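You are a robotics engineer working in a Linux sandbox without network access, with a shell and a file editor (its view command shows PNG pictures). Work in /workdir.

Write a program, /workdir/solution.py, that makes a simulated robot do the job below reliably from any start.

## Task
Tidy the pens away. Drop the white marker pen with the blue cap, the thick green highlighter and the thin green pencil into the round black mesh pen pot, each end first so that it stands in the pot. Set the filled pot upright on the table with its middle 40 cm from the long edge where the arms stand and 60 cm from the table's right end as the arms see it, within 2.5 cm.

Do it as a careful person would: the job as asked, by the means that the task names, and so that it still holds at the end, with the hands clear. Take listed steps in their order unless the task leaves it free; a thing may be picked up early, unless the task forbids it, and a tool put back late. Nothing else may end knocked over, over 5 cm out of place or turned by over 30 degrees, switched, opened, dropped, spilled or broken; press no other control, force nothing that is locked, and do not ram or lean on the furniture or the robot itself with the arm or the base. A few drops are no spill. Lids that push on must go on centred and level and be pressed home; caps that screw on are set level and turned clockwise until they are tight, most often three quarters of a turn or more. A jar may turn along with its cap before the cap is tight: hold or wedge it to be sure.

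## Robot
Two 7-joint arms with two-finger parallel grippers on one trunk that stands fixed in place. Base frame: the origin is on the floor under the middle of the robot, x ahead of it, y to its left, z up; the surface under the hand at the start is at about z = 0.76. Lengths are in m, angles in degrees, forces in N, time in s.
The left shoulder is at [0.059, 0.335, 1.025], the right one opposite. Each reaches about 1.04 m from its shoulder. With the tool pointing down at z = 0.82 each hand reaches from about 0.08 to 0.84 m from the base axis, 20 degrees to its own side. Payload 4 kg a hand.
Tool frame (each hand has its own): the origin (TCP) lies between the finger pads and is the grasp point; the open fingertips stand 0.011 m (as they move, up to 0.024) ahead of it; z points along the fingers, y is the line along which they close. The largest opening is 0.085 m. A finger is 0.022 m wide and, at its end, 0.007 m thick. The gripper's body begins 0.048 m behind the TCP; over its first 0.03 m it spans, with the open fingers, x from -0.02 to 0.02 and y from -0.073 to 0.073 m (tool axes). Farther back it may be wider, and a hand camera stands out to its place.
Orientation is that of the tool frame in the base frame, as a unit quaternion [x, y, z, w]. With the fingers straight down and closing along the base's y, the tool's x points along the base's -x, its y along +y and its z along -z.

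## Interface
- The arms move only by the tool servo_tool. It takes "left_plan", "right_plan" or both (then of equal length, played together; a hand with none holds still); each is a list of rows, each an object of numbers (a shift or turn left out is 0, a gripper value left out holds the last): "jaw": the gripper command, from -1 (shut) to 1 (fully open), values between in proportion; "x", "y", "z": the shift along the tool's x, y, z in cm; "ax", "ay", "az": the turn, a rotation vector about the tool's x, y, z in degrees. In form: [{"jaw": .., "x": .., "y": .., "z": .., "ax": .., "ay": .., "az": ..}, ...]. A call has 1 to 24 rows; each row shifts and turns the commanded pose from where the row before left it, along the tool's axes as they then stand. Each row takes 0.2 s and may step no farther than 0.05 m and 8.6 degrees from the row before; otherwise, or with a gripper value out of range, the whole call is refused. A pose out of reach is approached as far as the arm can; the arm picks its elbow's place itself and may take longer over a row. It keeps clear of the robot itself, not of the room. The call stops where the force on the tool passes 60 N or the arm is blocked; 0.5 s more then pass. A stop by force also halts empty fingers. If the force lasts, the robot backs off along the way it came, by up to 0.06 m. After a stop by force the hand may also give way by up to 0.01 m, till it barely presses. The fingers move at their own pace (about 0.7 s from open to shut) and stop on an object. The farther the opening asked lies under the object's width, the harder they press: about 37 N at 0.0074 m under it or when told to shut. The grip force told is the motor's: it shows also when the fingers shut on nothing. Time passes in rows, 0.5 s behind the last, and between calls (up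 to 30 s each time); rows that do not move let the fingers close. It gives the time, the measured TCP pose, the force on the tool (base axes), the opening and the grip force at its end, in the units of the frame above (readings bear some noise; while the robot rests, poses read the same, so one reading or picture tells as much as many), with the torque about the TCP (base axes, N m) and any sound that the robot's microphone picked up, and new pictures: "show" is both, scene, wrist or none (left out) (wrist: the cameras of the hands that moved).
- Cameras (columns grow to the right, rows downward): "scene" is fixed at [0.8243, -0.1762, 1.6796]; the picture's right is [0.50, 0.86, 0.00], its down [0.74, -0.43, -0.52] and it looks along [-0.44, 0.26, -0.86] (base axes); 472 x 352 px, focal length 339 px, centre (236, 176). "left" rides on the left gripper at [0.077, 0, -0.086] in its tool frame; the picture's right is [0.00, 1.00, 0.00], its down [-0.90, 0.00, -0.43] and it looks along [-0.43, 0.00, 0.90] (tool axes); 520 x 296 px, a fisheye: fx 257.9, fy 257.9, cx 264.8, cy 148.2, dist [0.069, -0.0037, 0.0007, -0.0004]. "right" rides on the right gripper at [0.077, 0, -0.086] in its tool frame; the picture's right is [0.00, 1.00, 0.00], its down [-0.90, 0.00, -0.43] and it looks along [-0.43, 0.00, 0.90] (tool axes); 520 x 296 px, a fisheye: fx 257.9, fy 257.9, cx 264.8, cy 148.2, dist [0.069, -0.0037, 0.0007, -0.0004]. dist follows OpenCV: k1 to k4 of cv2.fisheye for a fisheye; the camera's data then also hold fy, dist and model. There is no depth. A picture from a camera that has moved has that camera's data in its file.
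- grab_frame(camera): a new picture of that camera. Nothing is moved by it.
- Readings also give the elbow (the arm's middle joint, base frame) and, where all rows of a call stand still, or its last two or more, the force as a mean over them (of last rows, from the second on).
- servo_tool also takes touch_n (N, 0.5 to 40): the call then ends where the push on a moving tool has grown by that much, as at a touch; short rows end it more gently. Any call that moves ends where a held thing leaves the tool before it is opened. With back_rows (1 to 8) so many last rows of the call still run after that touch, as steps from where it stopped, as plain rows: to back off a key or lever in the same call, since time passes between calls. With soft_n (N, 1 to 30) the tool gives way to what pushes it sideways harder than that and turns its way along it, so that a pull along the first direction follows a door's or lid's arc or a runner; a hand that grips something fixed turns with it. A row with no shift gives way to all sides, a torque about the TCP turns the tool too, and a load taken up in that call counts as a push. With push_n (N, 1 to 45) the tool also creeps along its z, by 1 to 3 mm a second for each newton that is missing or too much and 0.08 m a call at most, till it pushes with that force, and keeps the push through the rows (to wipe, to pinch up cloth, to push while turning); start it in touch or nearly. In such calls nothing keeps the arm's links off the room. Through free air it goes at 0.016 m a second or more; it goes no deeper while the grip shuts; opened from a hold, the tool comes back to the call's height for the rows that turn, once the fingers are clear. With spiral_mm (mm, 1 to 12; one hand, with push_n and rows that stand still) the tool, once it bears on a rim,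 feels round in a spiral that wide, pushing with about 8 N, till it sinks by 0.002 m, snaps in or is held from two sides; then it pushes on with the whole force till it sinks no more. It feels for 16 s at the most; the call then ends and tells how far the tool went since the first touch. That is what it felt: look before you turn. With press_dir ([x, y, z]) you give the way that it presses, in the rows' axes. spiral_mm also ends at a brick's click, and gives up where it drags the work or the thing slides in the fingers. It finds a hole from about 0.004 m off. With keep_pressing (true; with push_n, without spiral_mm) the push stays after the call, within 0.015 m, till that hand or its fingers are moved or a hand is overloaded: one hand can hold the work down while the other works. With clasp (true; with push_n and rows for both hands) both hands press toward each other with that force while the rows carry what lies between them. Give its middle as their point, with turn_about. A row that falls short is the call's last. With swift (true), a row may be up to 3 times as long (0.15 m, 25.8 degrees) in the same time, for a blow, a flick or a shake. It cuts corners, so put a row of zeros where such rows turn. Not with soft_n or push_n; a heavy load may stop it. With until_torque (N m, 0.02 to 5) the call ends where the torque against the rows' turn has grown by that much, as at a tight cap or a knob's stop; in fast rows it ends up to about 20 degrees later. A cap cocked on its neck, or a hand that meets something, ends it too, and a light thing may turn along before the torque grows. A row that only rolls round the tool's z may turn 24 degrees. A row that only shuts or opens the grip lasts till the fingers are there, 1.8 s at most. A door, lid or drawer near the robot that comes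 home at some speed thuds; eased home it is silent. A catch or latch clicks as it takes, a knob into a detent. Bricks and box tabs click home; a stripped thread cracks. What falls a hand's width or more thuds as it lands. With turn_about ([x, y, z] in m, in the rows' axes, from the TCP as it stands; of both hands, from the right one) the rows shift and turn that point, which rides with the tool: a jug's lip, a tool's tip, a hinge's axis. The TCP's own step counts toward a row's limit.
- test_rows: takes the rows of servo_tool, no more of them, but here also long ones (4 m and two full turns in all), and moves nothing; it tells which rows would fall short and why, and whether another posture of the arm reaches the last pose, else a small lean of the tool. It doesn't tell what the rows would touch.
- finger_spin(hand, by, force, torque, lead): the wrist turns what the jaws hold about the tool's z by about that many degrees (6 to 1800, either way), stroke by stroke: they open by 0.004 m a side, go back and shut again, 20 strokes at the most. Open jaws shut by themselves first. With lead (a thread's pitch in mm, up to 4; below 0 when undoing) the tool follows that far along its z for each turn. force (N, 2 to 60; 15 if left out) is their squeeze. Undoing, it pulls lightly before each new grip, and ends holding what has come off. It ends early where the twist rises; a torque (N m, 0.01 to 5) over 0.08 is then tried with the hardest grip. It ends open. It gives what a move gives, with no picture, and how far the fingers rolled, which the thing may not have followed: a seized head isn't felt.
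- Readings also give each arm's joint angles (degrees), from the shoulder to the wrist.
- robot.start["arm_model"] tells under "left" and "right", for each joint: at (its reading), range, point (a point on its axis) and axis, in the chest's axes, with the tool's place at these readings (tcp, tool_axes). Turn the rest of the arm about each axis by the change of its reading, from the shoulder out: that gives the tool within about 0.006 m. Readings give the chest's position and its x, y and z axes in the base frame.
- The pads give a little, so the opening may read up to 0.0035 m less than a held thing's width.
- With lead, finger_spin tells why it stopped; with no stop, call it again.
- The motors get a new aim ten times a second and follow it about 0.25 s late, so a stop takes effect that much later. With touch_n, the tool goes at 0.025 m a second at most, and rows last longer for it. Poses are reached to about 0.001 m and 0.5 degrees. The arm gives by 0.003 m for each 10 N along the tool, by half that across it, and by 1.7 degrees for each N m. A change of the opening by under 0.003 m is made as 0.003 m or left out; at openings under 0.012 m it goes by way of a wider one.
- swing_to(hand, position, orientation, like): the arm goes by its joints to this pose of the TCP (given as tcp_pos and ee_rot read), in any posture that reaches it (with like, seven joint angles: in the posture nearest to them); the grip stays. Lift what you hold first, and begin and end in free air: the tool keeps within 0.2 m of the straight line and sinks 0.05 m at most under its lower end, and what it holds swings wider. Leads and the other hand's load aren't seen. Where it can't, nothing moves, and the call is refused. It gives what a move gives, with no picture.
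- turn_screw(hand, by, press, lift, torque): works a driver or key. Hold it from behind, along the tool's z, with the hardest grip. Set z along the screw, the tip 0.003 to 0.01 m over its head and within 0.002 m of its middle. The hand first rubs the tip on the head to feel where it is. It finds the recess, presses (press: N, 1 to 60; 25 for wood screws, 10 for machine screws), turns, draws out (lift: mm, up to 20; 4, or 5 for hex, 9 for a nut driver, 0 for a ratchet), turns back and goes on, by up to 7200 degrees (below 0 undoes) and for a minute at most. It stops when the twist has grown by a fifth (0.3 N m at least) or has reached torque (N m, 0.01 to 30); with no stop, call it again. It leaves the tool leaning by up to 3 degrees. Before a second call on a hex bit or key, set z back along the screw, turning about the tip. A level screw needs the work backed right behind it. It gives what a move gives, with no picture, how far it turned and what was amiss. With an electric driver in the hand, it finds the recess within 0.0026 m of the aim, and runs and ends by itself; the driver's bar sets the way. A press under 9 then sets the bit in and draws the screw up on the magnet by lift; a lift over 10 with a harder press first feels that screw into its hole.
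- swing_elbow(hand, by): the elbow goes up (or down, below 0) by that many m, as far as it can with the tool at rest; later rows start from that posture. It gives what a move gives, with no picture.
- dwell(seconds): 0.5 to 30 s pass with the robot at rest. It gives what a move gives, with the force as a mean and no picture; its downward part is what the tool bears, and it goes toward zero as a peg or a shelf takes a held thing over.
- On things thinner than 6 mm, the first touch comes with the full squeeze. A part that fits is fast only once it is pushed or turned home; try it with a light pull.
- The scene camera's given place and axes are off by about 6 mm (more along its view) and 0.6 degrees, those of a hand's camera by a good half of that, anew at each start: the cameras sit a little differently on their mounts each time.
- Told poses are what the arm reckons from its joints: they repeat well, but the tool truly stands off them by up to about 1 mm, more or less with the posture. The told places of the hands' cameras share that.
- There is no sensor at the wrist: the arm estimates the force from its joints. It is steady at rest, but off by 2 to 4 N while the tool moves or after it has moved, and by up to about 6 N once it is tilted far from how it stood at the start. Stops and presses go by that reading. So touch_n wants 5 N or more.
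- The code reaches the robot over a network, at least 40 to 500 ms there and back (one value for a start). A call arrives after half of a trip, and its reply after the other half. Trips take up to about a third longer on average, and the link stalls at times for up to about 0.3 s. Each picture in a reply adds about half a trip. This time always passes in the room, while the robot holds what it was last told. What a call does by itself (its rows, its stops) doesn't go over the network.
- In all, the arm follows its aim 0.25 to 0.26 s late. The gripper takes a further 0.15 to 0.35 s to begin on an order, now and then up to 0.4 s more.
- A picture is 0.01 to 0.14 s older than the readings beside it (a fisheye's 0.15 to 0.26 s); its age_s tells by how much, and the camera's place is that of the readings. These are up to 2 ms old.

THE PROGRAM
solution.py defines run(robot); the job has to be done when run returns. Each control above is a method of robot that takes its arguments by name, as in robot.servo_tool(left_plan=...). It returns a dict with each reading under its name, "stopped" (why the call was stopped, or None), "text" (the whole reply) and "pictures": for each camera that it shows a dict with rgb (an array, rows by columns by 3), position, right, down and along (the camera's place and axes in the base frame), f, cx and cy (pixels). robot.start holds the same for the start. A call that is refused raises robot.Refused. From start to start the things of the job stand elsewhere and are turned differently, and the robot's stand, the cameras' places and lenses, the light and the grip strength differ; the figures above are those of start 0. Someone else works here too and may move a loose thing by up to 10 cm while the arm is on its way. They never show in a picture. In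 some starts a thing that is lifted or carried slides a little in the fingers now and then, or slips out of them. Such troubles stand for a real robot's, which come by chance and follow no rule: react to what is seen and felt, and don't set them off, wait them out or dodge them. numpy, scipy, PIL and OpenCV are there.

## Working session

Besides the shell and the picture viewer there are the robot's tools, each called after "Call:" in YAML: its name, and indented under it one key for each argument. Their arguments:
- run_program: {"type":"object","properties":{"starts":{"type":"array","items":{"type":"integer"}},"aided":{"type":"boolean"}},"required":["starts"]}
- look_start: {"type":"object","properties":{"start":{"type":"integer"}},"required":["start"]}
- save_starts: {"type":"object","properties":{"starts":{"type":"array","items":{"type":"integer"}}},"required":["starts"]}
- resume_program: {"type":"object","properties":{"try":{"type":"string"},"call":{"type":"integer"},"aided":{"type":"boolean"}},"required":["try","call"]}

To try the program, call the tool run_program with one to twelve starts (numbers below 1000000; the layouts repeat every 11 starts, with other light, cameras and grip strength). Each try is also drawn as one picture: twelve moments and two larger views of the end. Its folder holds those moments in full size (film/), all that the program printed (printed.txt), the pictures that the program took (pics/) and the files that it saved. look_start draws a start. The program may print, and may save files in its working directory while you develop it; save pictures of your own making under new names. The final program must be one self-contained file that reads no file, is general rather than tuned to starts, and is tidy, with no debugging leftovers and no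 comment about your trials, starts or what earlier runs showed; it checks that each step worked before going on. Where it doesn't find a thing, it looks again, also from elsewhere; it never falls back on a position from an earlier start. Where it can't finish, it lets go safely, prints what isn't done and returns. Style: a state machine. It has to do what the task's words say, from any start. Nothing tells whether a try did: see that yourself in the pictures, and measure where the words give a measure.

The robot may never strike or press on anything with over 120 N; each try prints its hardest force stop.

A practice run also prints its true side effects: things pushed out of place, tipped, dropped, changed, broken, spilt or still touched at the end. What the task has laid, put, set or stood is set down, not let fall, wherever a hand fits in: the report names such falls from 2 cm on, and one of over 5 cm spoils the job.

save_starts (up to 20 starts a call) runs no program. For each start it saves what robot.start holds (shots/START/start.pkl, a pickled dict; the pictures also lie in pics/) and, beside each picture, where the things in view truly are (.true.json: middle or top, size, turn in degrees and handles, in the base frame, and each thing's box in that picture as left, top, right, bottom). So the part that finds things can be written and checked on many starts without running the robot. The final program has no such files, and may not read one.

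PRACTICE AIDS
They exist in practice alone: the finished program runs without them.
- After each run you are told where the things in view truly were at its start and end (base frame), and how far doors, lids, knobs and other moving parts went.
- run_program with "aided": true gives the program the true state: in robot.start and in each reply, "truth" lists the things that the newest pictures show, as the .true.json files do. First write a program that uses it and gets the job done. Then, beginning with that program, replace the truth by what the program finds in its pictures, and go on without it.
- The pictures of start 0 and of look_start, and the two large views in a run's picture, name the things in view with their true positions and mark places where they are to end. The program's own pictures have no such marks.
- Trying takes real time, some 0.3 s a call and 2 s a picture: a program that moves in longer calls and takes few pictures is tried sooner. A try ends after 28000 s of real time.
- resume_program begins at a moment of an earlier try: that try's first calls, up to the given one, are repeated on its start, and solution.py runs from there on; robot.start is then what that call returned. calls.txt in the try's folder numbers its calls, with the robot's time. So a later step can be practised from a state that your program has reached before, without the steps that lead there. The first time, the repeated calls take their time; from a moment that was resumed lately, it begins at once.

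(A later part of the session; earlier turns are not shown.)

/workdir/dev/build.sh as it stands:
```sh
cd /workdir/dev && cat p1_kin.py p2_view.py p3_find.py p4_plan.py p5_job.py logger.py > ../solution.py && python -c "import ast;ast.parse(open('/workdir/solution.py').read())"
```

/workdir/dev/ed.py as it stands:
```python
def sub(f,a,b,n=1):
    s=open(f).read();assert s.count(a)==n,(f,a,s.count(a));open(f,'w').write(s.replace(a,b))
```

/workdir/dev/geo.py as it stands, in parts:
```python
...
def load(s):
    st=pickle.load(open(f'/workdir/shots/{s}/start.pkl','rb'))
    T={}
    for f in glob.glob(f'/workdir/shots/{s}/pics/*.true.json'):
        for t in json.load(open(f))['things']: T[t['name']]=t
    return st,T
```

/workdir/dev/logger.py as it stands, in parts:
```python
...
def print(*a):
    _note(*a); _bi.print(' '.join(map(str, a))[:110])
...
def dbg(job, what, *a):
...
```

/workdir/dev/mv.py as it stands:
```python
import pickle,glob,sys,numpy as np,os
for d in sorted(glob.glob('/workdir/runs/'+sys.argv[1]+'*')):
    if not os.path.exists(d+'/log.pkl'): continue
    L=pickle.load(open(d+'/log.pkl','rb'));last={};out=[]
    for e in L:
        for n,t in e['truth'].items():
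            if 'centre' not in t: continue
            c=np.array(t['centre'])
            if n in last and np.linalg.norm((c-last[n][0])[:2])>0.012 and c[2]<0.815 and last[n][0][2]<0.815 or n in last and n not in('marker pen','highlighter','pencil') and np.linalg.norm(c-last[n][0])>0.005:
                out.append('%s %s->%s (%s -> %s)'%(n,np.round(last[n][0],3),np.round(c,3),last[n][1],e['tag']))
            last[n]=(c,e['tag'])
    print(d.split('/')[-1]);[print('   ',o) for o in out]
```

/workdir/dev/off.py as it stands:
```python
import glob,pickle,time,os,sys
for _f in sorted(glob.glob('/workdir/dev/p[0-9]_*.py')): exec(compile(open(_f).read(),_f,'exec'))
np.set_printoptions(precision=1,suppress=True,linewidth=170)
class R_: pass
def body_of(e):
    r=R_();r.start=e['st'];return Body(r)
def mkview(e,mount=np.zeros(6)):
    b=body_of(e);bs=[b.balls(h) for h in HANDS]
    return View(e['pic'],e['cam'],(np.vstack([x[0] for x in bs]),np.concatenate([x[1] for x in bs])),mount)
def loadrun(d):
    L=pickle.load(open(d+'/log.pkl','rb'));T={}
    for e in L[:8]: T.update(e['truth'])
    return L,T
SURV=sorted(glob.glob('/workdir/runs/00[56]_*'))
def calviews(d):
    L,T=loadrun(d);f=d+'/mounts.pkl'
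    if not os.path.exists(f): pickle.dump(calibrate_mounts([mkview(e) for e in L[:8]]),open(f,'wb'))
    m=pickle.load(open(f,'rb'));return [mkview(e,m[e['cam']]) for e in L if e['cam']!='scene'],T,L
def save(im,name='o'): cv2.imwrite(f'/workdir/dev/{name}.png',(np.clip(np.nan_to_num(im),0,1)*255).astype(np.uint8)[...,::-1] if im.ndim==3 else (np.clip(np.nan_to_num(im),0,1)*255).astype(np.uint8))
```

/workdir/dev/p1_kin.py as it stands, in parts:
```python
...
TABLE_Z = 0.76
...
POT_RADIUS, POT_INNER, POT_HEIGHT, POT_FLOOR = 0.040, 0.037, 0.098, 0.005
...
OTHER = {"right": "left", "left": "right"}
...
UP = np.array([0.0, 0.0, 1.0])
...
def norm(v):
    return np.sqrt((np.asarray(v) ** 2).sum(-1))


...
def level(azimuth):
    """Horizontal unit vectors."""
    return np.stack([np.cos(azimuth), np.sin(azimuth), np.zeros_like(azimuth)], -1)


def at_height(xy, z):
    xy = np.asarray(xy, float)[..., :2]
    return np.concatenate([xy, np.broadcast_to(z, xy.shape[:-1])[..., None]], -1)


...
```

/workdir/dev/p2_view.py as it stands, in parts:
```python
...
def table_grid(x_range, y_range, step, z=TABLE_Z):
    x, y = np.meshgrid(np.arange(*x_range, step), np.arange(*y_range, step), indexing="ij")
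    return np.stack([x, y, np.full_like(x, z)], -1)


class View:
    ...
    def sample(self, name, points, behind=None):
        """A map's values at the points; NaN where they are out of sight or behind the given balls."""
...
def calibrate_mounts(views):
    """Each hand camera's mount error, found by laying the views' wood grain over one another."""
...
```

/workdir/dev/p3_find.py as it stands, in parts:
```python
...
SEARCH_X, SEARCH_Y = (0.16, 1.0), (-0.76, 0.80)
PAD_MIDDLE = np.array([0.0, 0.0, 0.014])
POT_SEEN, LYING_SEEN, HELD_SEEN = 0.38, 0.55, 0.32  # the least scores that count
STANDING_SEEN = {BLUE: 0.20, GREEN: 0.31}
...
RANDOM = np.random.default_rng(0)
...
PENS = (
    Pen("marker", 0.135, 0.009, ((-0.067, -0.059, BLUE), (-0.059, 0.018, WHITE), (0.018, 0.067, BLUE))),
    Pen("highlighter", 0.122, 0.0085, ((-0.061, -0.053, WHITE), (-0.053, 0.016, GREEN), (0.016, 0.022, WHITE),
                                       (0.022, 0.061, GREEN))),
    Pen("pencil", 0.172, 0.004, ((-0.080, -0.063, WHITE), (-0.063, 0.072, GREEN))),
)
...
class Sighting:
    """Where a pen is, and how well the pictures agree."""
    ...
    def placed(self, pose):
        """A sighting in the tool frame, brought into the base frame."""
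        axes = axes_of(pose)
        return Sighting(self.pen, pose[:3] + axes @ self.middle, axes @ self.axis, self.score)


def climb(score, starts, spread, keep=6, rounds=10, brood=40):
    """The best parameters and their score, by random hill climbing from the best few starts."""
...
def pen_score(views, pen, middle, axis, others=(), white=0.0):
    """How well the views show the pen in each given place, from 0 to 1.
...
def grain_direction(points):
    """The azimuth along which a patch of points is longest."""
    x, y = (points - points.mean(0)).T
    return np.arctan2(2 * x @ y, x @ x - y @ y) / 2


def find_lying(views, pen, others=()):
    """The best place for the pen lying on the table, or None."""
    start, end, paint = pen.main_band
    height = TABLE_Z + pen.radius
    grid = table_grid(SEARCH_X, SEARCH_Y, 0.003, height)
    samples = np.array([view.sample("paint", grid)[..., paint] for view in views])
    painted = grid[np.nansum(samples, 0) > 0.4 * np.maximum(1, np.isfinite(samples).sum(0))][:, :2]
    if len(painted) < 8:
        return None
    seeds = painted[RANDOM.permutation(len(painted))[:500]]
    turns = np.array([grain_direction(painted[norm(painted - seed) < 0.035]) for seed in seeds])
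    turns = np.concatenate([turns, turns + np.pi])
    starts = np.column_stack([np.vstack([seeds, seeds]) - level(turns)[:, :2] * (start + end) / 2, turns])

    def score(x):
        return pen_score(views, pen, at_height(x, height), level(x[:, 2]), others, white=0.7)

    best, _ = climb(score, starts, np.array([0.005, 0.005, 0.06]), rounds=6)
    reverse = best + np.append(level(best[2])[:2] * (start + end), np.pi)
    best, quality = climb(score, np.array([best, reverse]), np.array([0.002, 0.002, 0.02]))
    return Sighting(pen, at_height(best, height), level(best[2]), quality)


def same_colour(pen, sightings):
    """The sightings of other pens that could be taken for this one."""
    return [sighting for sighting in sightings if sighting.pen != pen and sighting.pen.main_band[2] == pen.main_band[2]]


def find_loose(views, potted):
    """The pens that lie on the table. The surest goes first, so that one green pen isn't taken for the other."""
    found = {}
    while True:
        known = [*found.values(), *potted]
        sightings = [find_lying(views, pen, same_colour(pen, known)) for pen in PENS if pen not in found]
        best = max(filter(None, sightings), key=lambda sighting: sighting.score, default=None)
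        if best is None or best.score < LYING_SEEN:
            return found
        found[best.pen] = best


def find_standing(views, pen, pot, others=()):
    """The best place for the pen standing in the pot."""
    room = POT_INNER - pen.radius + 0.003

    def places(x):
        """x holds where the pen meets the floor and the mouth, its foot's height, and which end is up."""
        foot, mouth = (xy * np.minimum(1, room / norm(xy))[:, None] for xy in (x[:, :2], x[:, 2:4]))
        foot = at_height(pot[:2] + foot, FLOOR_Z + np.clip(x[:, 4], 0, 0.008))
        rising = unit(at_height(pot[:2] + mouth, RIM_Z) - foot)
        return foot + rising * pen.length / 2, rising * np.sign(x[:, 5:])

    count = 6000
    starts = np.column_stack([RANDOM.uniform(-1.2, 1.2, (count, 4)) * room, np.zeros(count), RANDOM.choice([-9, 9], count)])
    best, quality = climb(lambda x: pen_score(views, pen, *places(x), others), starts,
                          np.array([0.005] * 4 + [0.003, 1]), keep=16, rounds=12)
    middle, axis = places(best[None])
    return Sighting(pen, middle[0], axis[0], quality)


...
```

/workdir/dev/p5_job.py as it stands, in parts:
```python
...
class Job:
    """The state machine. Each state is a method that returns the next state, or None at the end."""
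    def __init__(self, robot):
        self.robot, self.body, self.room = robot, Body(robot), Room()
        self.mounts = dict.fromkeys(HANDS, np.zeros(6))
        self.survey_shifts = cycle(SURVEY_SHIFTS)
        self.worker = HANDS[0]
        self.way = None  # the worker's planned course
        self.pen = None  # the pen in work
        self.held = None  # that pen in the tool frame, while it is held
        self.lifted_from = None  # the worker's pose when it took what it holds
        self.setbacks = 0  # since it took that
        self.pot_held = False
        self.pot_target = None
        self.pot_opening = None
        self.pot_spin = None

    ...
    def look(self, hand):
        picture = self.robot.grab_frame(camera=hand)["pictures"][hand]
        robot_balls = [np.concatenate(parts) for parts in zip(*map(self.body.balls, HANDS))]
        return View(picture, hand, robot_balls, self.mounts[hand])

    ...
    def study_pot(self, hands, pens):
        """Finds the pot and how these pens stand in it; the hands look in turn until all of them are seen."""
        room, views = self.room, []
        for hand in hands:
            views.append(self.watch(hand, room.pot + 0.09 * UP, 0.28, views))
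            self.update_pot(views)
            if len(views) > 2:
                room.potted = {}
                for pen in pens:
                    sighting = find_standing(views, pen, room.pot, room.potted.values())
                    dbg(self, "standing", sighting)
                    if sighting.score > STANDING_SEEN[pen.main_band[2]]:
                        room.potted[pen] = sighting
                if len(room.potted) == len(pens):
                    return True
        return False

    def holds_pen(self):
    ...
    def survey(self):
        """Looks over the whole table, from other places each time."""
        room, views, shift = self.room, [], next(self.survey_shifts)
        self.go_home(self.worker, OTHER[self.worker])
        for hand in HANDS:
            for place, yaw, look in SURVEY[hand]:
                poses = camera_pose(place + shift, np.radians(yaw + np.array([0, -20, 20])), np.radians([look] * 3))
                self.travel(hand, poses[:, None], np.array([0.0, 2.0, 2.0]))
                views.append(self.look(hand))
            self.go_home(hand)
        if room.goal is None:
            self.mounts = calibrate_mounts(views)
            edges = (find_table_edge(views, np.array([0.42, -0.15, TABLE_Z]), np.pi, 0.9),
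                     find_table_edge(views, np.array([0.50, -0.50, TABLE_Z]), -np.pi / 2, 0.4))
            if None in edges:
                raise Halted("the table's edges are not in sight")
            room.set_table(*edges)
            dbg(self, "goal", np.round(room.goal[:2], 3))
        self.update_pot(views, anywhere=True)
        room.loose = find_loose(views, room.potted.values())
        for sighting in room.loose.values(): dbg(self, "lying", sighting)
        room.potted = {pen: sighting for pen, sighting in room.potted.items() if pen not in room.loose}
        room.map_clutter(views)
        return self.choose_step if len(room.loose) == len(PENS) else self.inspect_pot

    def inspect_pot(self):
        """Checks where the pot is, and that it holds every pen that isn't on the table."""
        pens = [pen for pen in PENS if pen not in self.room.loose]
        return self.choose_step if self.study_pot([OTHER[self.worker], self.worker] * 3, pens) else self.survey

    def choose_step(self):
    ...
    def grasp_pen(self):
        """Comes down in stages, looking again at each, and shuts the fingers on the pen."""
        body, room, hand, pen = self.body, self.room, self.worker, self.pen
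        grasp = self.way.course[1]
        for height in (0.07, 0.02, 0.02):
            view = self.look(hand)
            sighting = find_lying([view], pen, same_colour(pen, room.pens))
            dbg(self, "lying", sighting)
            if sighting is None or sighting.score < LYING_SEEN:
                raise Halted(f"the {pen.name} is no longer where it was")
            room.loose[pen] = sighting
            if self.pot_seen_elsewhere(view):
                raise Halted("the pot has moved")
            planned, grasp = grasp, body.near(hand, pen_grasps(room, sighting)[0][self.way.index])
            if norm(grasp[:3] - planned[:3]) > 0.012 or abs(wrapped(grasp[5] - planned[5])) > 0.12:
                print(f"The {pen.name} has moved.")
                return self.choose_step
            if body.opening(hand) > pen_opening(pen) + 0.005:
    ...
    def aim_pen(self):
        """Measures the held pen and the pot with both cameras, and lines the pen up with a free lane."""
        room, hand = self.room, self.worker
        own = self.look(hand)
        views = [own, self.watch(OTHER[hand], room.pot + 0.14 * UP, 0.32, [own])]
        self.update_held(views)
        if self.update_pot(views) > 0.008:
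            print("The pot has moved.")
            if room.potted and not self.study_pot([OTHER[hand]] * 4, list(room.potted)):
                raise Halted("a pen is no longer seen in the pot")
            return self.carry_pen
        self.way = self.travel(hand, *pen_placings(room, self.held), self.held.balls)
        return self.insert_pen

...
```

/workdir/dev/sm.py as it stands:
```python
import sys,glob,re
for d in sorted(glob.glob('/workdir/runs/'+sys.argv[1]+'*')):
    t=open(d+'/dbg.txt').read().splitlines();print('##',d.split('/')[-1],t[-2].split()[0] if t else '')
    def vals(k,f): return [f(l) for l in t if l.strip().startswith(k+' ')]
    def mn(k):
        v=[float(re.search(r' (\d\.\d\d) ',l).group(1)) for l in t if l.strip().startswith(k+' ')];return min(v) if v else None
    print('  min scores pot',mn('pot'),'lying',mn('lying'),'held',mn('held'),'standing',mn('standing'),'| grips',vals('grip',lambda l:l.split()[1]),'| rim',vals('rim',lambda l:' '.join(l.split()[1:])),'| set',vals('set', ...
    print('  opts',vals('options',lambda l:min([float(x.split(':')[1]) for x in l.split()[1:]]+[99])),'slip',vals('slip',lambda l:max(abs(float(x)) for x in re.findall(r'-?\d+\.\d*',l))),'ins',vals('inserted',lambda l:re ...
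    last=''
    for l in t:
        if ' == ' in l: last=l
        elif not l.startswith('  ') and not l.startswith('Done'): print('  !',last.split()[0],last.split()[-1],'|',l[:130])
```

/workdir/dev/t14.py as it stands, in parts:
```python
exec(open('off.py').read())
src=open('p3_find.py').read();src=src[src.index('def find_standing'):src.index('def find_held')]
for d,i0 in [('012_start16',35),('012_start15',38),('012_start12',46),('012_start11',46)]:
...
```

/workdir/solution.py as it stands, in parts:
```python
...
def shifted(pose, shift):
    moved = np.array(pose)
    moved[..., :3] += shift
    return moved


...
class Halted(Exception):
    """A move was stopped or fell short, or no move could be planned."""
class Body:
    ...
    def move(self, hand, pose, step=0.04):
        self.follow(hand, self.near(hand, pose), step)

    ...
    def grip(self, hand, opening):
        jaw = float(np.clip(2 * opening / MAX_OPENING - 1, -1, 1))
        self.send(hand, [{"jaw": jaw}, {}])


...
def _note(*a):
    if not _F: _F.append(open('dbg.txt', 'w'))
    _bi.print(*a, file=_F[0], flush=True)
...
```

Call:
run_program:
  starts: [17,13]
  aided: true

```text
start 17: the program ran to its end; ended at 864 s after 408 calls; force stops 0; side effects: none; picture: runs/013_start17/film.png
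truly, at the start (base frame, m): marker pen middle [0.372, 0.109, 0.769], turned 92.0 degrees; pen pot middle [0.512, -0.168, 0.809], turned -82.0 degrees; highlighter middle [0.66, 0.018, 0.768], turned 161.0 degrees; pencil middle [0.459, 0.329, 0.764], turned 34.0 degrees; craft table top [0.695, 0.2, 0.76], turned -90.0 degrees; eraser middle [0.37, -0.31, 0.766], turned -90.0 degrees; white card with a blue corner middle [0.639, 0.176, 0.761], its own corners [[0.57, 0.231, 0.76], [0.569, 0.123, 0.76], [0.709, 0.122, 0.76], [0.709, 0.23, 0.76]], 100% lying open; ink roller middle [0.617, -0.27, 0.767], turned -90.0 degrees; blending tool for blue ink middle [0.653, 0.094, 0.773], turned -84.0 degrees; blue ink pad middle [0.645, 0.308, 0.768], turned -59.0 degrees; blue foam pad middle [0.692, 0.099, 0.779], turned -84.0 degrees; rubber roller middle [0.685, -0.27, 0.776], turned to 1.8 degrees (shut 0.0, open 360.0)
truly, at the end (base frame, m): marker pen middle [0.67, -0.107, 0.825], turned -134.0 degrees; pen pot middle [0.671, -0.098, 0.809], turned -32.0 degrees; highlighter middle [0.681, -0.124, 0.825], turned 111.0 degrees; pencil middle [0.656, -0.104, 0.835], turned 46.0 degrees; craft table top [0.695, 0.2, 0.76], turned -90.0 degrees; embosser lever middle [0.617, -0.59, 0.875], turned to -0.0 degrees (shut 0.0, open 33.0); eraser middle [0.37, -0.31, 0.766], turned -90.0 degrees; craft heat tool middle [0.646, -0.385, 0.785], turned -90.0 degrees; embosser die middle [0.66, -0.59, 0.783], slid to -0.0 (shut 0.0, open 0.008); seal embosser middle [0.637, -0.59, 0.803], turned -90.0 degrees; heat tool switch middle [0.705, -0.386, 0.815], turned to -12.0 degrees (shut -12.0, open 12.0); ink roller middle [0.617, -0.27, 0.767], turned -90.0 degrees
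truly, parts that move: rubber roller turns from 0 (shut) to 360 (open) degrees: 1.8 at the start, 1.8 to 1.8 on the way, 1.8 at the end; embosser lever turns from 0 (shut) to 33 (open) degrees: -0 at the start, -0 to -0 on the way, -0 at the end; embosser die slides from 0 (shut) to 8 (open) mm: -0 at the start, -0 to -0 on the way, -0 at the end; heat tool switch turns from -12 (shut) to 12 (open) degrees: -12 at the start, -12 to -12 on the way, -12 at the end
grasp_pen: the marker is no longer where it was
carry_pen: left hand: stopped in row 9 (left hand): the held thing left the tool; the commanded pose is now th
aim_pen: injected
aim_pen: injected
carry_pen: left hand: stopped in row 5 (left hand): the held thing left the tool; the commanded pose is now th
No room to take the highlighter and stand it in the pot; moving the pot first.
carry_pen: left hand: stopped in row 23 (left hand): the held thing left the tool; the commanded pose is now t
Done: the three pens stand in the pot, and the pot is on its spot.

start 13: the program ran to its end; ended at 578 s after 240 calls; force stops 0; side effects: none; picture: runs/013_start13/film.png
truly, at the start (base frame, m): marker pen middle [0.359, -0.177, 0.769], turned 32.0 degrees; pen pot middle [0.638, -0.094, 0.809], turned -106.0 degrees; highlighter middle [0.747, -0.069, 0.768], turned 81.0 degrees; pencil middle [0.346, 0.226, 0.764], turned 96.0 degrees; craft table top [0.695, 0.15, 0.76], turned -90.0 degrees; eraser middle [0.37, -0.36, 0.766], turned -90.0 degrees; ink roller middle [0.617, -0.32, 0.767], turned -90.0 degrees; white card with a blue corner middle [0.639, 0.126, 0.761], its own corners [[0.57, 0.181, 0.76], [0.569, 0.073, 0.76], [0.709, 0.072, 0.76], [0.709, 0.18, 0.76]], 100%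 lying open; blue ink pad middle [0.645, 0.258, 0.768], turned -59.0 degrees; blending tool for blue ink middle [0.653, 0.044, 0.773], turned -84.0 degrees; rubber roller middle [0.684, -0.32, 0.776], turned to 1.8 degrees (shut 0.0, open 360.0); blue foam pad middle [0.692, 0.049, 0.779], turned -84.0 degrees
truly, at the end (base frame, m): marker pen middle [0.667, -0.128, 0.831], turned -141.0 degrees; pen pot middle [0.673, -0.151, 0.809], turned -155.0 degrees; highlighter middle [0.65, -0.15, 0.825], turned 50.0 degrees; pencil middle [0.68, -0.135, 0.835], turned -85.0 degrees; craft table top [0.695, 0.15, 0.76], turned -90.0 degrees; embosser lever middle [0.617, -0.64, 0.875], turned to -0.0 degrees (shut 0.0, open 33.0); eraser middle [0.37, -0.36, 0.766], turned -90.0 degrees; blank white card middle [0.625, 0.475, 0.761], its own corners [[0.553, 0.525, 0.76], [0.558, 0.417, 0.76], [0.698, 0.425, 0.76], [0.692, 0.532, 0.76]], 100% lying open; craft heat tool middle [0.646, -0.435, 0.785], turned -90.0 degrees; heat tool switch middle [0.705, -0.436, 0.815], turned to -12.0 degrees (shut -12.0, open 12.0); ink roller middle [0.617, -0.32, 0.767], turned -90.0 degrees; cream card middle [0.62, 0.615, 0.761], its own corners [[0.552, 0.671, 0.76], [0.548, 0.563, 0.76], [0.688, 0.558, 0.76], [0.692, 0.666, 0.76]], 100% lying open; embosser die middle [0.66, -0.64, 0.783], slid to -0.0 (shut 0.0, open 0.008); seal embosser middle [0.637, -0.64, 0.803], turned -90.0 degrees
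truly, parts that move: rubber roller turns from 0 (shut) to 360 (open) degrees: 1.8 at the start, 1.8 to 1.8 on the way, 1.8 at the end; embosser lever turns from 0 (shut) to 33 (open) degrees: -0 at the start, -0 to -0 on the way, -0 at the end; heat tool switch turns from -12 (shut) to 12 (open) degrees: -12 at the start, -12 to -12 on the way, -12 at the end; embosser die slides from 0 (shut) to 8 (open) mm: -0 at the start, -0 to -0 on the way, -0 at the end
aim_pen: injected
aim_pen: injected
No room to take the highlighter and stand it in the pot; moving the pot first.
Done: the three pens stand in the pot, and the pot is on its spot.
```

```bash
cd /workdir/dev && bash build.sh; python sm.py 013 | cut -c1-330; grep -h "glance" ../runs/013*/dbg.txt | awk '{printf "%s/%s ",$2,$3}'; echo; timeout 100 python mv.py 013; grep -h -A4 "== grasp_pot" ../runs/013*/dbg.txt
```

```text
## 013_start13 556
  min scores pot 0.6 lying 0.87 held 0.65 standing 0.45 | grips ['0.0203', '0.02', '0.0072', '0.0159', '0.0075', '0.0067'] | rim ['right 0 0.79 0.39 1.09', 'right -50 1.55 0.79 2.22'] | set ['-0.1', '0.0']
  opts [2.0, 2.1, 3.9, 5.0] slip [0.5, 0.5, 0.8] ins ['-0.2', '-0.8', '0.2'] down ['-0.8', '-1.', '-0.9', '1.1']
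  ! 88 marker | aim_pen: injected
  ! 101 marker | aim_pen: injected
  ! 270 highlighter | No room to take the highlighter and stand it in the pot; moving the pot first.
## 013_start17 848
  min scores pot 0.57 lying 0.47 held 0.63 standing 0.6 | grips ['0.0168', '0.0196', '0.0168', '0.0176', '0.0056', '0.0168', '0.0076', '0.0069', '0.0064'] | rim ['right 0 0.39 0.39 0.74', 'right 50 0.74 0.39 1.29'] | set ['1.9', '3.1']
  opts [2.1, 3.8, 1.9, 2.3, 4.1, 5.2, 4.7, 4.8] slip [1.9, 1.0, 2.0] ins ['-0.3', '-1.1', '-0.4'] down ['0.1', '0.4', '0.3', '0.7', '-1.', '1.', '0.9']
  ! 60 marker | grasp_pen: the marker is no longer where it was
  ! 139 marker | carry_pen: left hand: stopped in row 9 (left hand): the held thing left the tool; the commanded pose is now the measured one
  ! 225 marker | aim_pen: injected
  ! 237 marker | aim_pen: injected
  ! 335 marker | carry_pen: left hand: stopped in row 5 (left hand): the held thing left the tool; the commanded pose is now the measured one
  ! 465 highlighter | No room to take the highlighter and stand it in the pot; moving the pot first.
  ! 628 pencil | carry_pen: left hand: stopped in row 23 (left hand): the held thing left the tool; the commanded pose is now the measured one
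0.08/130.1 0.13/176.4 0.06/209.1 0.06/144.9 0.13/166.5 0.06/205.7 0.65/2.5 0.59/2.1 0.61/3.5 0.2/7.4 0.62/1.8 0.0/198.0 0.0/198.0 0.0/198.0 0.44/0.8 0.02/186.2 0.02/158.6 0.09/135.4 0.05/90.9 0.05/134.4 0.82/2.7 0.46/1.2 0.23/1.9 0.77/2.3 0.21/7.9 0.3/7.8 0.65/3.2 0.68/2.1 0.44/4.0 0.41/1.0 0.48/0.2 0.28/4.4 0.04/141.8 0.67/0.6 0.08/11.4 0.04/162.1 0.0/198.0 0.09/135.0 0.1/187.9 0.13/173.4 0.51/1.5 
013_start13
    pen pot [ 0.638 -0.094  0.809]->[ 0.561 -0.103  0.809] (grasp_pot r 286 -> inspect_pot l 310)
    pen pot [ 0.561 -0.103  0.809]->[ 0.673 -0.151  0.809] (grasp_pot r 518 -> inspect_pot l 547)
013_start17
    marker pen [0.372 0.109 0.769]->[0.324 0.036 0.768] (grasp_pen r 63 -> grasp_pen r 65)
    marker pen [0.324 0.036 0.768]->[0.378 0.003 0.768] (grasp_pen l 132 -> survey r 160)
    marker pen [0.376 0.004 0.768]->[ 0.43  -0.145  0.77 ] (grasp_pen l 327 -> survey r 354)
    pen pot [ 0.513 -0.17   0.809]->[ 0.459 -0.201  0.809] (grasp_pot r 481 -> inspect_pot l 511)
    pencil [0.459 0.329 0.764]->[0.358 0.005 0.764] (grasp_pen l 619 -> survey r 645)
    pen pot [ 0.459 -0.201  0.809]->[ 0.671 -0.098  0.809] (grasp_pot r 802 -> inspect_pot l 837)
274 == grasp_pot highlighter
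   pot 0.67 [ 0.639 -0.094] err [ 1.1 -0.3]
   pot 0.67 [ 0.637 -0.092] err [-0.7  1.7]
   grip 0.0072 [1.1, -1.1, -2.0]
290 == carry_pot highlighter
--
507 == grasp_pot 
   pot 0.60 [ 0.562 -0.103] err [ 1.2 -0.1]
   pot 0.66 [ 0.56  -0.101] err [-0.5  1.5]
   grip 0.0067 [1.1, -0.2, -1.4]
523 == carry_pot 
--
469 == grasp_pot highlighter
   pot 0.70 [ 0.514 -0.171] err [ 0.9 -0.9]
   pot 0.57 [ 0.513 -0.168] err [-0.3  1.8]
   grip 0.0056 [-0.3, -1.0, 2.1]
485 == carry_pot highlighter
--
789 == grasp_pot 
   pot 0.76 [ 0.459 -0.201] err [ 0.2 -0.4]
   pot 0.73 [ 0.457 -0.199] err [-2.2  1.8]
   grip 0.0064 [-0.2, -0.8, 2.8]
806 == carry_pot 
```

View /workdir/runs/013_start17/film.png

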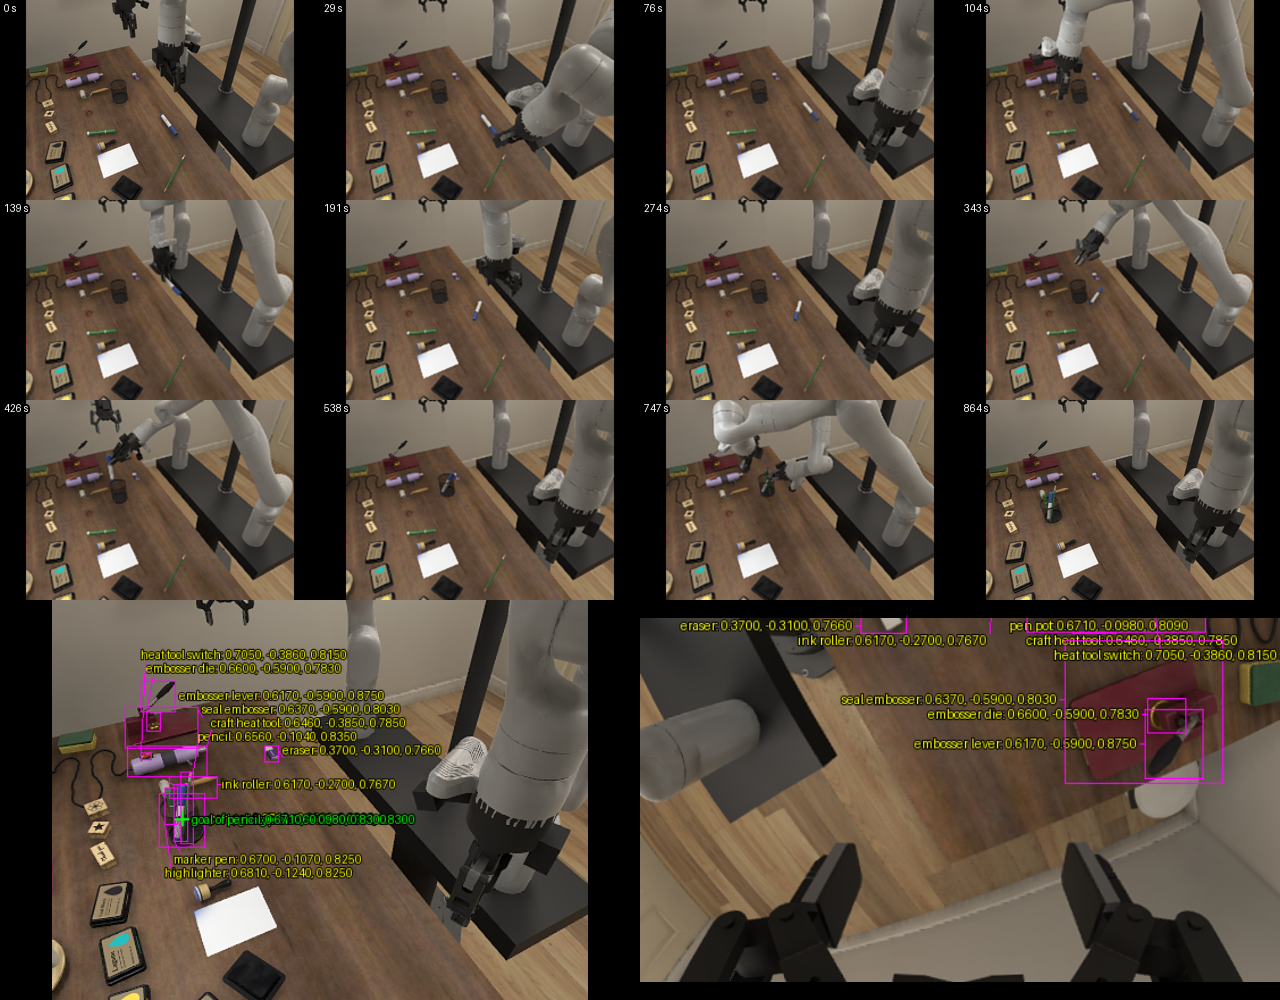

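```bash
cd /workdir/dev && python - <<'E'
exec(open('/workdir/dev/ed.py').read())
s=open('p3_find.py').read()
a=s.index('def find_lying');b=s.index('def same_colour')
s=s[:a]+'''def sloping(azimuth, slope):
    """Unit vectors that rise by slope."""
    return level(azimuth) * np.cos(slope)[..., None] + np.sin(slope)[..., None] * UP


def find_lying(views, pen, others=(), height=None, slope=0.0):
    """The best place for the pen lying flat on the table, or at the given height and slope."""
    start, end, paint = pen.main_band
    height = height or TABLE_Z + pen.radius
    grid = table_grid(SEARCH_X, SEARCH_Y, 0.003, height + slope * (start + end) / 2)
    samples = np.array([view.sample("paint", grid)[..., paint] for view in views])
    painted = grid[np.nansum(samples, 0) > 0.4 * np.maximum(1, np.isfinite(samples).sum(0))][:, :2]
    if len(painted) < 8:
        return Sighting(pen, grid[0, 0], level(0.0), 0.0)
    seeds = painted[RANDOM.permutation(len(painted))[:500]]
    turns = np.array([grain_direction(painted[norm(painted - seed) < 0.035]) for seed in seeds])
    turns = np.concatenate([turns, turns + np.pi])
    starts = np.column_stack([np.vstack([seeds, seeds]) - level(turns)[:, :2] * (start + end) / 2, turns])

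    def score(x):
        return pen_score(views, pen, at_height(x, height), sloping(x[:, 2], slope), others, white=0.7)

    best, _ = climb(score, starts, np.array([0.005, 0.005, 0.06]), rounds=6)
    reverse = best + np.append(level(best[2])[:2] * (start + end), np.pi)
    best, quality = climb(score, np.array([best, reverse]), np.array([0.002, 0.002, 0.02]))
    return Sighting(pen, at_height(best, height), sloping(best[2], slope), quality)


def find_propped(views, pen, others=()):
    """The best place for a pen that has come to lie on other things, level or not."""
    lowest = TABLE_Z + pen.radius
    level_fits = [find_lying(views, pen, others, lowest + lift) for lift in (0, 0.01, 0.02, 0.035, 0.05, POT_HEIGHT)]
    starts = np.array([[*fit.middle, np.arctan2(fit.axis[1], fit.axis[0]) + flip, slope]
                       for fit in level_fits for flip in (0, np.pi) for slope in (-0.25, 0, 0.25)])

    def places(x):
        """x holds the middle, which stays so high that no end is in the table, the azimuth and the slope."""
        height = np.maximum(x[:, 2], lowest + pen.length / 2 * np.abs(np.sin(x[:, 4])) - 0.002)
        return at_height(x, height), sloping(x[:, 3], x[:, 4])

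    best, quality = climb(lambda x: pen_score(views, pen, *places(x), others, white=0.3), starts,
                          np.array([0.008, 0.008, 0.006, 0.06, 0.1]), keep=len(starts), rounds=14)
    middle, axis = places(best[None])
    return Sighting(pen, middle[0], axis[0], quality)


'''+s[b:]
open('p3_find.py','w').write(s)
sub('p3_find.py','''        best = max(filter(None, sightings), key=lambda sighting: sighting.score, default=None)
''','''        best = max(sightings, key=lambda sighting: sighting.score, default=None)
''')
sub('p5_job.py','''        room.potted = {pen: sighting for pen, sighting in room.potted.items() if pen not in room.loose}
''','''        room.potted = {pen: sighting for pen, sighting in room.potted.items() if pen not in room.loose}
        for pen in self.lost:
            if pen not in room.loose:
                sighting = find_propped(views, pen, same_colour(pen, room.pens))
                dbg(self, "propped", sighting)
                if sighting.score > PROPPED_SEEN:
                    room.loose[pen] = sighting
''')
sub('p5_job.py','''        return self.choose_step if self.study_pot([OTHER[self.worker], self.worker] * 3, pens) else self.survey
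''','''        self.lost = self.study_pot([OTHER[self.worker], self.worker] * 3, pens)
        return self.survey if self.lost else self.choose_step
''')
sub('p5_job.py','''        """Finds the pot and how these pens stand in it; the hands look in turn until all of them are seen."""''',
 '''        """Finds the pot and how these pens stand in it, the hands looking in turn; returns the pens not seen."""''')
sub('p5_job.py','''                    return True
        return False
''','''                    break
        return [pen for pen in pens if pen not in room.potted]
''')
sub('p5_job.py','if room.potted and not self.study_pot(','if room.potted and self.study_pot(')
sub('p5_job.py','''        self.held = None  # that''','''        self.lost = []  # pens that were seen neither on the table nor in the pot
        self.held = None  # that''')
sub('p5_job.py','''        grasp = self.way.course[1]
        for height in (0.07, 0.02, 0.02):
            view = self.look(hand)
            sighting = find_lying([view], pen, same_colour(pen, room.pens))
            dbg(self, "lying", sighting)
            if sighting is None or sighting.score < LYING_SEEN:
''','''        grasp, first = self.way.course[1], room.loose[pen]
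        for height in (0.07, 0.02, 0.02):
            view = self.look(hand)
            sighting = find_lying([view], pen, same_colour(pen, room.pens), first.middle[2], np.arcsin(first.axis[2]))
            dbg(self, "lying", sighting)
            if sighting.score < min(LYING_SEEN, 0.75 * first.score):
''')
sub('p3_find.py','POT_SEEN, LYING_SEEN, HELD_SEEN = 0.38, 0.55, 0.32','POT_SEEN, LYING_SEEN, PROPPED_SEEN, HELD_SEEN = 0.38, 0.55, 0.45, 0.32')
E
cat > t15.py <<'E'
exec(open('off.py').read())
TN = {'marker': 'marker pen', 'highlighter': 'highlighter', 'pencil': 'pencil'}
for d in eval(sys.argv[1]):
    d='/workdir/runs/'+d;L,T=loadrun(d)
    if not os.path.exists(d+'/mounts.pkl'): pickle.dump(calibrate_mounts([mkview(e) for e in L[:8]]),open(d+'/mounts.pkl','wb'))
    m=pickle.load(open(d+'/mounts.pkl','rb'))
    idx=[i for i,e in enumerate(L) if e['tag'].startswith('survey')][::8]
    for i in eval(sys.argv[2]):
        es=L[i:i+8];tr={}
        for e in es: tr.update(e['truth'])
        V=[mkview(e,m[e['cam']]) for e in es];out=[];t0=time.time()
        known=[]
        for pen in PENS:
            t=tr.get(TN[pen.name])
            if t and t['centre'][2]>0.81: known.append(Sighting(pen,np.array(t['centre']),UP))
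            elif t: known.append(Sighting(pen,np.array(t['centre']),level(np.radians(t['yaw']))))
        for pen in PENS:
            t=tr.get(TN[pen.name]);a=find_lying(V,pen,same_colour(pen,known));b=find_propped(V,pen,same_colour(pen,known))
            out.append('%s z%.3f t%s: %.2f %.2f %s sl %.0f'%(pen.name[:4],t['centre'][2],t.get('tilt'),a.score,b.score,np.round(1000*(b.middle-t['centre'])).astype(int),np.degrees(np.arcsin(b.axis[2]))))
        print(d[-11:],i,' | '.join(out),round(time.time()-t0),flush=True)
E
timeout 550 python t15.py "['012_start6','011_start8','013_start17','012_start12']" "[idx[0],idx[-1]]"
```

```text
/012_start6 0 mark z0.769 t0: 0.93 0.93 [ 0 -1  0] sl -0 | high z0.768 t0: 0.89 0.90 [ 1 -2  1] sl 2 | penc z0.764 t0: 0.90 0.92 [ 1 -1  0] sl -1 18
/012_start6 151 mark z0.831 t90: 0.24 0.32 [275 488 -62] sl 2 | high z0.822 t107: 0.27 0.33 [ 225 -411   54] sl 8 | penc z0.836 t63: 0.26 0.35 [10 -5 -8] sl 34 16
/011_start8 0 mark z0.769 t0: 0.93 0.93 [-2  0  0] sl 1 | high z0.768 t0: 0.89 0.90 [0 0 1] sl 1 | penc z0.764 t0: 0.87 0.88 [1 0 0] sl -1 16
/011_start8 84 mark z0.831 t90: 0.24 0.40 [253 402 -37] sl -23 | high z0.825 t90: 0.28 0.33 [ 347 -457   18] sl -12 | penc z0.764 t94: 0.89 0.91 [ 2  1 -1] sl -1 17
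013_start17 0 mark z0.769 t0: 0.94 0.94 [-2 -1  1] sl -0 | high z0.768 t0: 0.90 0.91 [ 0 -1  1] sl 1 | penc z0.764 t0: 0.93 0.94 [-1  1  0] sl -1 17
013_start17 87 mark z0.825 t73: 0.28 0.34 [-55 -27  46] sl -13 | high z0.825 t90: 0.28 0.33 [ 384 -364   -2] sl -10 | penc z0.764 t36: 0.88 0.88 [0 0 1] sl 1 16
012_start12 0 mark z0.769 t0: 0.94 0.94 [-2  0  0] sl -1 | high z0.768 t0: 0.93 0.94 [-3 -1  1] sl 2 | penc z0.764 t0: 0.91 0.92 [-1  1  0] sl -0 16
012_start12 13 mark z0.831 t90: 0.24 0.39 [219 489 -33] sl -27 | high z0.768 t0: 0.93 0.94 [-3  0  1] sl 1 | penc z0.764 t0: 0.88 0.90 [-1  1  0] sl 0 17
```

```bash
cd /workdir/dev && python - <<'E'
exec(open('/workdir/dev/ed.py').read())
s=open('p3_find.py').read()
a=s.index('def find_loose');b=s.index('def find_standing')
s=s[:a]+'''def find_loose(views, potted):
    """The pens that lie about. The surest goes first, so that one green pen isn't taken for the other."""
    found = {}

    def others(pen):
        return same_colour(pen, [*found.values(), *potted.values()])

    while len(found) < len(PENS):
        flat = [find_lying(views, pen, others(pen)) for pen in PENS if pen not in found]
        best = max(flat, key=lambda sighting: sighting.score)
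        if best.score < SURELY_FLAT:
            break
        found[best.pen] = best
    for pen in PENS:
        if pen not in found and pen not in potted:
            flat, propped = find_lying(views, pen, others(pen)), find_propped(views, pen, others(pen))
            best = propped if propped.score > flat.score + 0.08 else flat
            if best.score > LYING_SEEN:
                found[pen] = best
    return found


'''+s[b:]
open('p3_find.py','w').write(s)
sub('p3_find.py','POT_SEEN, LYING_SEEN, PROPPED_SEEN, HELD_SEEN = 0.38, 0.55, 0.45, 0.32','POT_SEEN, LYING_SEEN, SURELY_FLAT, HELD_SEEN = 0.38, 0.50, 0.80, 0.32')
sub('p3_find.py','''        height = np.maximum(x[:, 2], lowest + pen.length / 2 * np.abs(np.sin(x[:, 4])) - 0.002)
        return at_height(x, height), sloping(x[:, 3], x[:, 4])
''','''        axis = sloping(x[:, 3], np.clip(x[:, 4], -0.5, 0.5))
        return at_height(x, np.maximum(x[:, 2], lowest + pen.length / 2 * np.abs(axis[:, 2]) - 0.002)), axis
''')
sub('p5_job.py','''        for pen in self.lost:
            if pen not in room.loose:
                sighting = find_propped(views, pen, same_colour(pen, room.pens))
                dbg(self, "propped", sighting)
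                if sighting.score > PROPPED_SEEN:
                    room.loose[pen] = sighting
''','')
sub('p5_job.py','''        self.lost = self.study_pot([OTHER[self.worker], self.worker] * 3, pens)
        return self.survey if self.lost else self.choose_step
''','''        unseen = self.study_pot([OTHER[self.worker], self.worker] * 3, pens)
        for pen in unseen:
            print(f"The {pen.name} is not seen in the pot.")
        return self.survey if unseen else self.choose_step
''')
sub('p5_job.py','''        self.lost = []  # pens that were seen neither on the table nor in the pot
''','')
sub('p5_job.py','find_loose(views, room.potted.values())','find_loose(views, room.potted)')
E
cat > inject.py <<'E'

_n = Counter()
_cp = Job.carry_pen
_SETS = [{'marker': ('white card with a blue corner', 0, 0), 'highlighter': ('blending tool for blue ink', 0.0, 0.01), 'pencil': ('ink roller', -0.03, 0.0)},
         {'marker': ('blending tool for blue ink', 0, 0.0), 'highlighter': ('eraser', 0.0, 0.02), 'pencil': ('blue ink pad', 0, -0.04)},
         {'marker': ('ink roller', -0.02, 0), 'highlighter': ('white card with a blue corner', 0.0, 0.0), 'pencil': ('blending tool for blue ink', 0, 0.0)}]
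def carry_pen(self):
    _n[self.pen.name] += 1
    if _n[self.pen.name] == 1:
        T = self.robot.truth
        name, dx, dy = _SETS[int(round(1000 * self.lifted_from[0] * 0 + self.room.goal[1] * -20)) % 3][self.pen.name]
        c = np.array(T[name]['centre']) + [dx, dy, 0]
        pose = self.body.pose(self.worker); mid = self.held.placed(pose).middle
        _note('drop on', name)
        try:
            self.body.move(self.worker, shifted(pose, (c - mid) * [1, 1, 0]), 0.02)
            self.body.move(self.worker, shifted(pose, at_height(c, 0.81) - mid), 0.02)
        except Halted: pass
        self.body.grip(self.worker, 0.04)
        raise Halted('injected drop')
    return _cp(self)
Job.carry_pen = carry_pen
E
bash build.sh; cat inject.py >> ../solution.py
```

```text
(no output)
```

Call:
run_program:
  starts: [0,4,5]
  aided: true

```text
start 0: the program ran to its end; ended at 701 s after 300 calls; force stops 0; side effects: none; picture: runs/014_start0/film.png
truly, at the start (base frame, m): marker pen middle [0.321, 0.157, 0.769], turned 9.0 degrees; pen pot middle [0.344, 0.057, 0.809], turned 129.0 degrees; highlighter middle [0.632, -0.117, 0.768], turned 167.0 degrees; pencil middle [0.475, 0.121, 0.764], turned 105.0 degrees; craft table top [0.645, 0.25, 0.76], turned -90.0 degrees; white card with a blue corner middle [0.589, 0.226, 0.761], its own corners [[0.52, 0.281, 0.76], [0.519, 0.173, 0.76], [0.659, 0.172, 0.76], [0.659, 0.28, 0.76]], 100% lying open; blue ink pad middle [0.595, 0.358, 0.768], turned -59.0 degrees; blending tool for blue ink middle [0.603, 0.144, 0.773], turned -84.0 degrees; blue foam pad middle [0.642, 0.149, 0.779], turned -84.0 degrees; blue ink pad lid middle [0.684, 0.401, 0.767], turned -64.0 degrees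; eraser middle [0.32, -0.26, 0.766], turned -90.0 degrees; teal ink pad lid middle [0.8, 0.21, 0.772], turned -87.0 degrees; teal ink pad middle [0.8, 0.21, 0.768], turned -87.0 degrees
truly, at the end (base frame, m): marker pen middle [0.607, -0.026, 0.83], turned -6.0 degrees; pen pot middle [0.619, -0.044, 0.809], turned 134.0 degrees; highlighter middle [0.611, -0.043, 0.821], turned -4.0 degrees; pencil middle [0.63, -0.026, 0.838], turned 98.0 degrees; craft table top [0.645, 0.25, 0.76], turned -90.0 degrees; embosser lever middle [0.567, -0.54, 0.875], turned to -0.0 degrees (shut 0.0, open 33.0); embosser die middle [0.61, -0.54, 0.783], slid to -0.0 (shut 0.0, open 0.008); seal embosser middle [0.587, -0.54, 0.803], turned -90.0 degrees; blank white card middle [0.575, 0.575, 0.761], its own corners [[0.503, 0.625, 0.76], [0.508, 0.517, 0.76], [0.648, 0.525, 0.76], [0.642, 0.632, 0.76]], 100% lying open; craft heat tool middle [0.596, -0.335, 0.785], turned -90.0 degrees; eraser middle [0.32, -0.26, 0.766], turned -90.0 degrees; heat tool switch middle [0.655, -0.336, 0.815], turned to -12.0 degrees (shut -12.0, open 12.0); cream card middle [0.57, 0.715, 0.761], its own corners [[0.502, 0.771, 0.76], [0.498, 0.663, 0.76], [0.638, 0.658, 0.76], [0.642, 0.766, 0.76]], 100% lying open
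truly, parts that move: embosser lever turns from 0 (shut) to 33 (open) degrees: -0 at the start, -0 to -0 on the way, -0 at the end; embosser die slides from 0 (shut) to 8 (open) mm: -0 at the start, -0 to -0 on the way, -0 at the end; heat tool switch turns from -12 (shut) to 12 (open) degrees: -12 at the start, -12 to -12 on the way, -12 at the end; rubber roller turns from 0 (shut) to 360 (open) degrees: 1.8 at the start, 1.8 to 1.8 on the way, 1.8 at the end; mister trigger turns from 0 (shut) to 22 (open) degrees: -0 at the start, -0 to -0 on the way, -0 at the end
carry_pen: injected drop
carry_pen: injected drop
carry_pen: injected drop
Done: the three pens stand in the pot, and the pot is on its spot.

start 4: the program ran to its end; ended at 681 s after 312 calls; force stops 0; side effects: none; picture: runs/014_start4/film.png
truly, at the start (base frame, m): marker pen middle [0.257, -0.098, 0.769], turned 104.0 degrees; pen pot middle [0.526, -0.166, 0.809], turned -26.0 degrees; highlighter middle [0.477, 0.216, 0.768], turned 88.0 degrees; pencil middle [0.294, 0.198, 0.764], turned 1.0 degrees; craft table top [0.645, 0.2, 0.76], turned -90.0 degrees; white card with a blue corner middle [0.589, 0.176, 0.761], its own corners [[0.52, 0.231, 0.76], [0.519, 0.123, 0.76], [0.659, 0.122, 0.76], [0.659, 0.23, 0.76]], 100% lying open; blending tool for blue ink middle [0.603, 0.094, 0.773], turned -84.0 degrees; eraser middle [0.32, -0.31, 0.766], turned -90.0 degrees; blue foam pad middle [0.642, 0.099, 0.779], turned -84.0 degrees; ink roller middle [0.567, -0.27, 0.767], turned -90.0 degrees; blue ink pad middle [0.595, 0.308, 0.768], turned -59.0 degrees; rubber roller middle [0.635, -0.27, 0.776], turned to 1.8 degrees (shut 0.0, open 360.0);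 craft heat tool middle [0.596, -0.385, 0.785], turned -90.0 degrees; heat tool switch middle [0.655, -0.386, 0.815], turned to -12.0 degrees (shut -12.0, open 12.0); blue ink pad lid middle [0.684, 0.351, 0.767], turned -64.0 degrees
truly, at the end (base frame, m): marker pen middle [0.632, -0.114, 0.831], turned -128.0 degrees; pen pot middle [0.618, -0.102, 0.809], turned -25.0 degrees; highlighter middle [0.637, -0.089, 0.825], turned -61.0 degrees; pencil middle [0.608, -0.088, 0.836], turned -28.0 degrees; craft table top [0.645, 0.2, 0.76], turned -90.0 degrees; embosser lever middle [0.567, -0.59, 0.875], turned to -0.0 degrees (shut 0.0, open 33.0); eraser middle [0.32, -0.31, 0.766], turned -90.0 degrees; craft heat tool middle [0.596, -0.385, 0.785], turned -90.0 degrees; embosser die middle [0.61, -0.59, 0.783], slid to -0.0 (shut 0.0, open 0.008); seal embosser middle [0.587, -0.59, 0.803], turned -90.0 degrees; heat tool switch middle [0.655, -0.386, 0.815], turned to -12.0 degrees (shut -12.0, open 12.0); blue ink pad middle [0.595, 0.308, 0.768], turned -59.0 degrees; ink roller middle [0.567, -0.27, 0.767], turned -90.0 degrees
truly, parts that move: rubber roller turns from 0 (shut) to 360 (open) degrees: 1.8 at the start, 1.8 to 1.8 on the way, 1.8 at the end; heat tool switch turns from -12 (shut) to 12 (open) degrees: -12 at the start, -12 to -12 on the way, -12 at the end; embosser lever turns from 0 (shut) to 33 (open) degrees: -0 at the start, -0 to -0 on the way, -0 at the end; embosser die slides from 0 (shut) to 8 (open) mm: -0 at the start, -0 to -0 on the way, -0 at the end
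carry_pen: injected drop
carry_pen: injected drop
The pencil has moved.
carry_pen: injected drop
Done: the three pens stand in the pot, and the pot is on its spot.

start 5: the program ran to its end; ended at 1530 s after 624 calls; force stops 0; side effects: none; picture: runs/014_start5/film.png
truly, at the start (base frame, m): marker pen middle [0.517, 0.051, 0.769], turned -175.0 degrees; pen pot middle [0.7, -0.042, 0.809], turned -179.0 degrees; highlighter middle [0.734, -0.217, 0.768], turned -46.0 degrees; pencil middle [0.369, 0.186, 0.764], turned 28.0 degrees; craft table top [0.695, 0.15, 0.76], turned -90.0 degrees; eraser middle [0.37, -0.36, 0.766], turned -90.0 degrees; white card with a blue corner middle [0.639, 0.126, 0.761], its own corners [[0.57, 0.181, 0.76], [0.569, 0.073, 0.76], [0.709, 0.072, 0.76], [0.709, 0.18, 0.76]], 100% lying open; ink roller middle [0.617, -0.32, 0.767], turned -90.0 degrees; blue ink pad middle [0.645, 0.258, 0.768], turned -59.0 degrees; blending tool for blue ink middle [0.653, 0.044, 0.773], turned -84.0 degrees; blue foam pad middle [0.692, 0.049, 0.779], turned -84.0 degrees
truly, at the end (base frame, m): marker pen middle [0.691, -0.158, 0.831], turned 4.0 degrees; pen pot middle [0.671, -0.15, 0.809], turned 180.0 degrees; highlighter middle [0.676, -0.133, 0.825], turned -64.0 degrees; pencil middle [0.645, -0.135, 0.847], turned -10.0 degrees; craft table top [0.695, 0.15, 0.76], turned -90.0 degrees; embosser lever middle [0.617, -0.64, 0.875], turned to -0.0 degrees (shut 0.0, open 33.0); eraser middle [0.37, -0.36, 0.766], turned -90.0 degrees; craft heat tool middle [0.646, -0.435, 0.785], turned -90.0 degrees; heat tool switch middle [0.705, -0.436, 0.815], turned to -12.0 degrees (shut -12.0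, open 12.0); ink roller middle [0.617, -0.32, 0.767], turned -90.0 degrees; embosser die middle [0.66, -0.64, 0.783], slid to -0.0 (shut 0.0, open 0.008); seal embosser middle [0.637, -0.64, 0.803], turned -90.0 degrees
truly, parts that move: embosser lever turns from 0 (shut) to 33 (open) degrees: -0 at the start, -0 to -0 on the way, -0 at the end; heat tool switch turns from -12 (shut) to 12 (open) degrees: -12 at the start, -12 to -12 on the way, -12 at the end; embosser die slides from 0 (shut) to 8 (open) mm: -0 at the start, -0 to -0 on the way, -0 at the end; rubber roller turns from 0 (shut) to 360 (open) degrees: 1.8 at the start, 1.8 to 1.8 on the way, 1.8 at the end
carry_pen: injected drop
grasp_pen: right hand: stopped in row 4 (right hand): the held thing left the tool; the commanded pose is now 
grasp_pen: left hand: stopped in row 4 (left hand): the held thing left the tool; the commanded pose is now th
grasp_pen: right hand: stopped in row 4 (right hand): the held thing left the tool; the commanded pose is now 
carry_pen: injected drop
grasp_pen: the pot has moved
grasp_pen: the pot has moved
grasp_pen: the pot has moved
carry_pen: injected drop
grasp_pen: left hand: stopped in row 10 (left hand): the held thing left the tool; the commanded pose is now t
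Done: the three pens stand in the pot, and the pot is on its spot.
```

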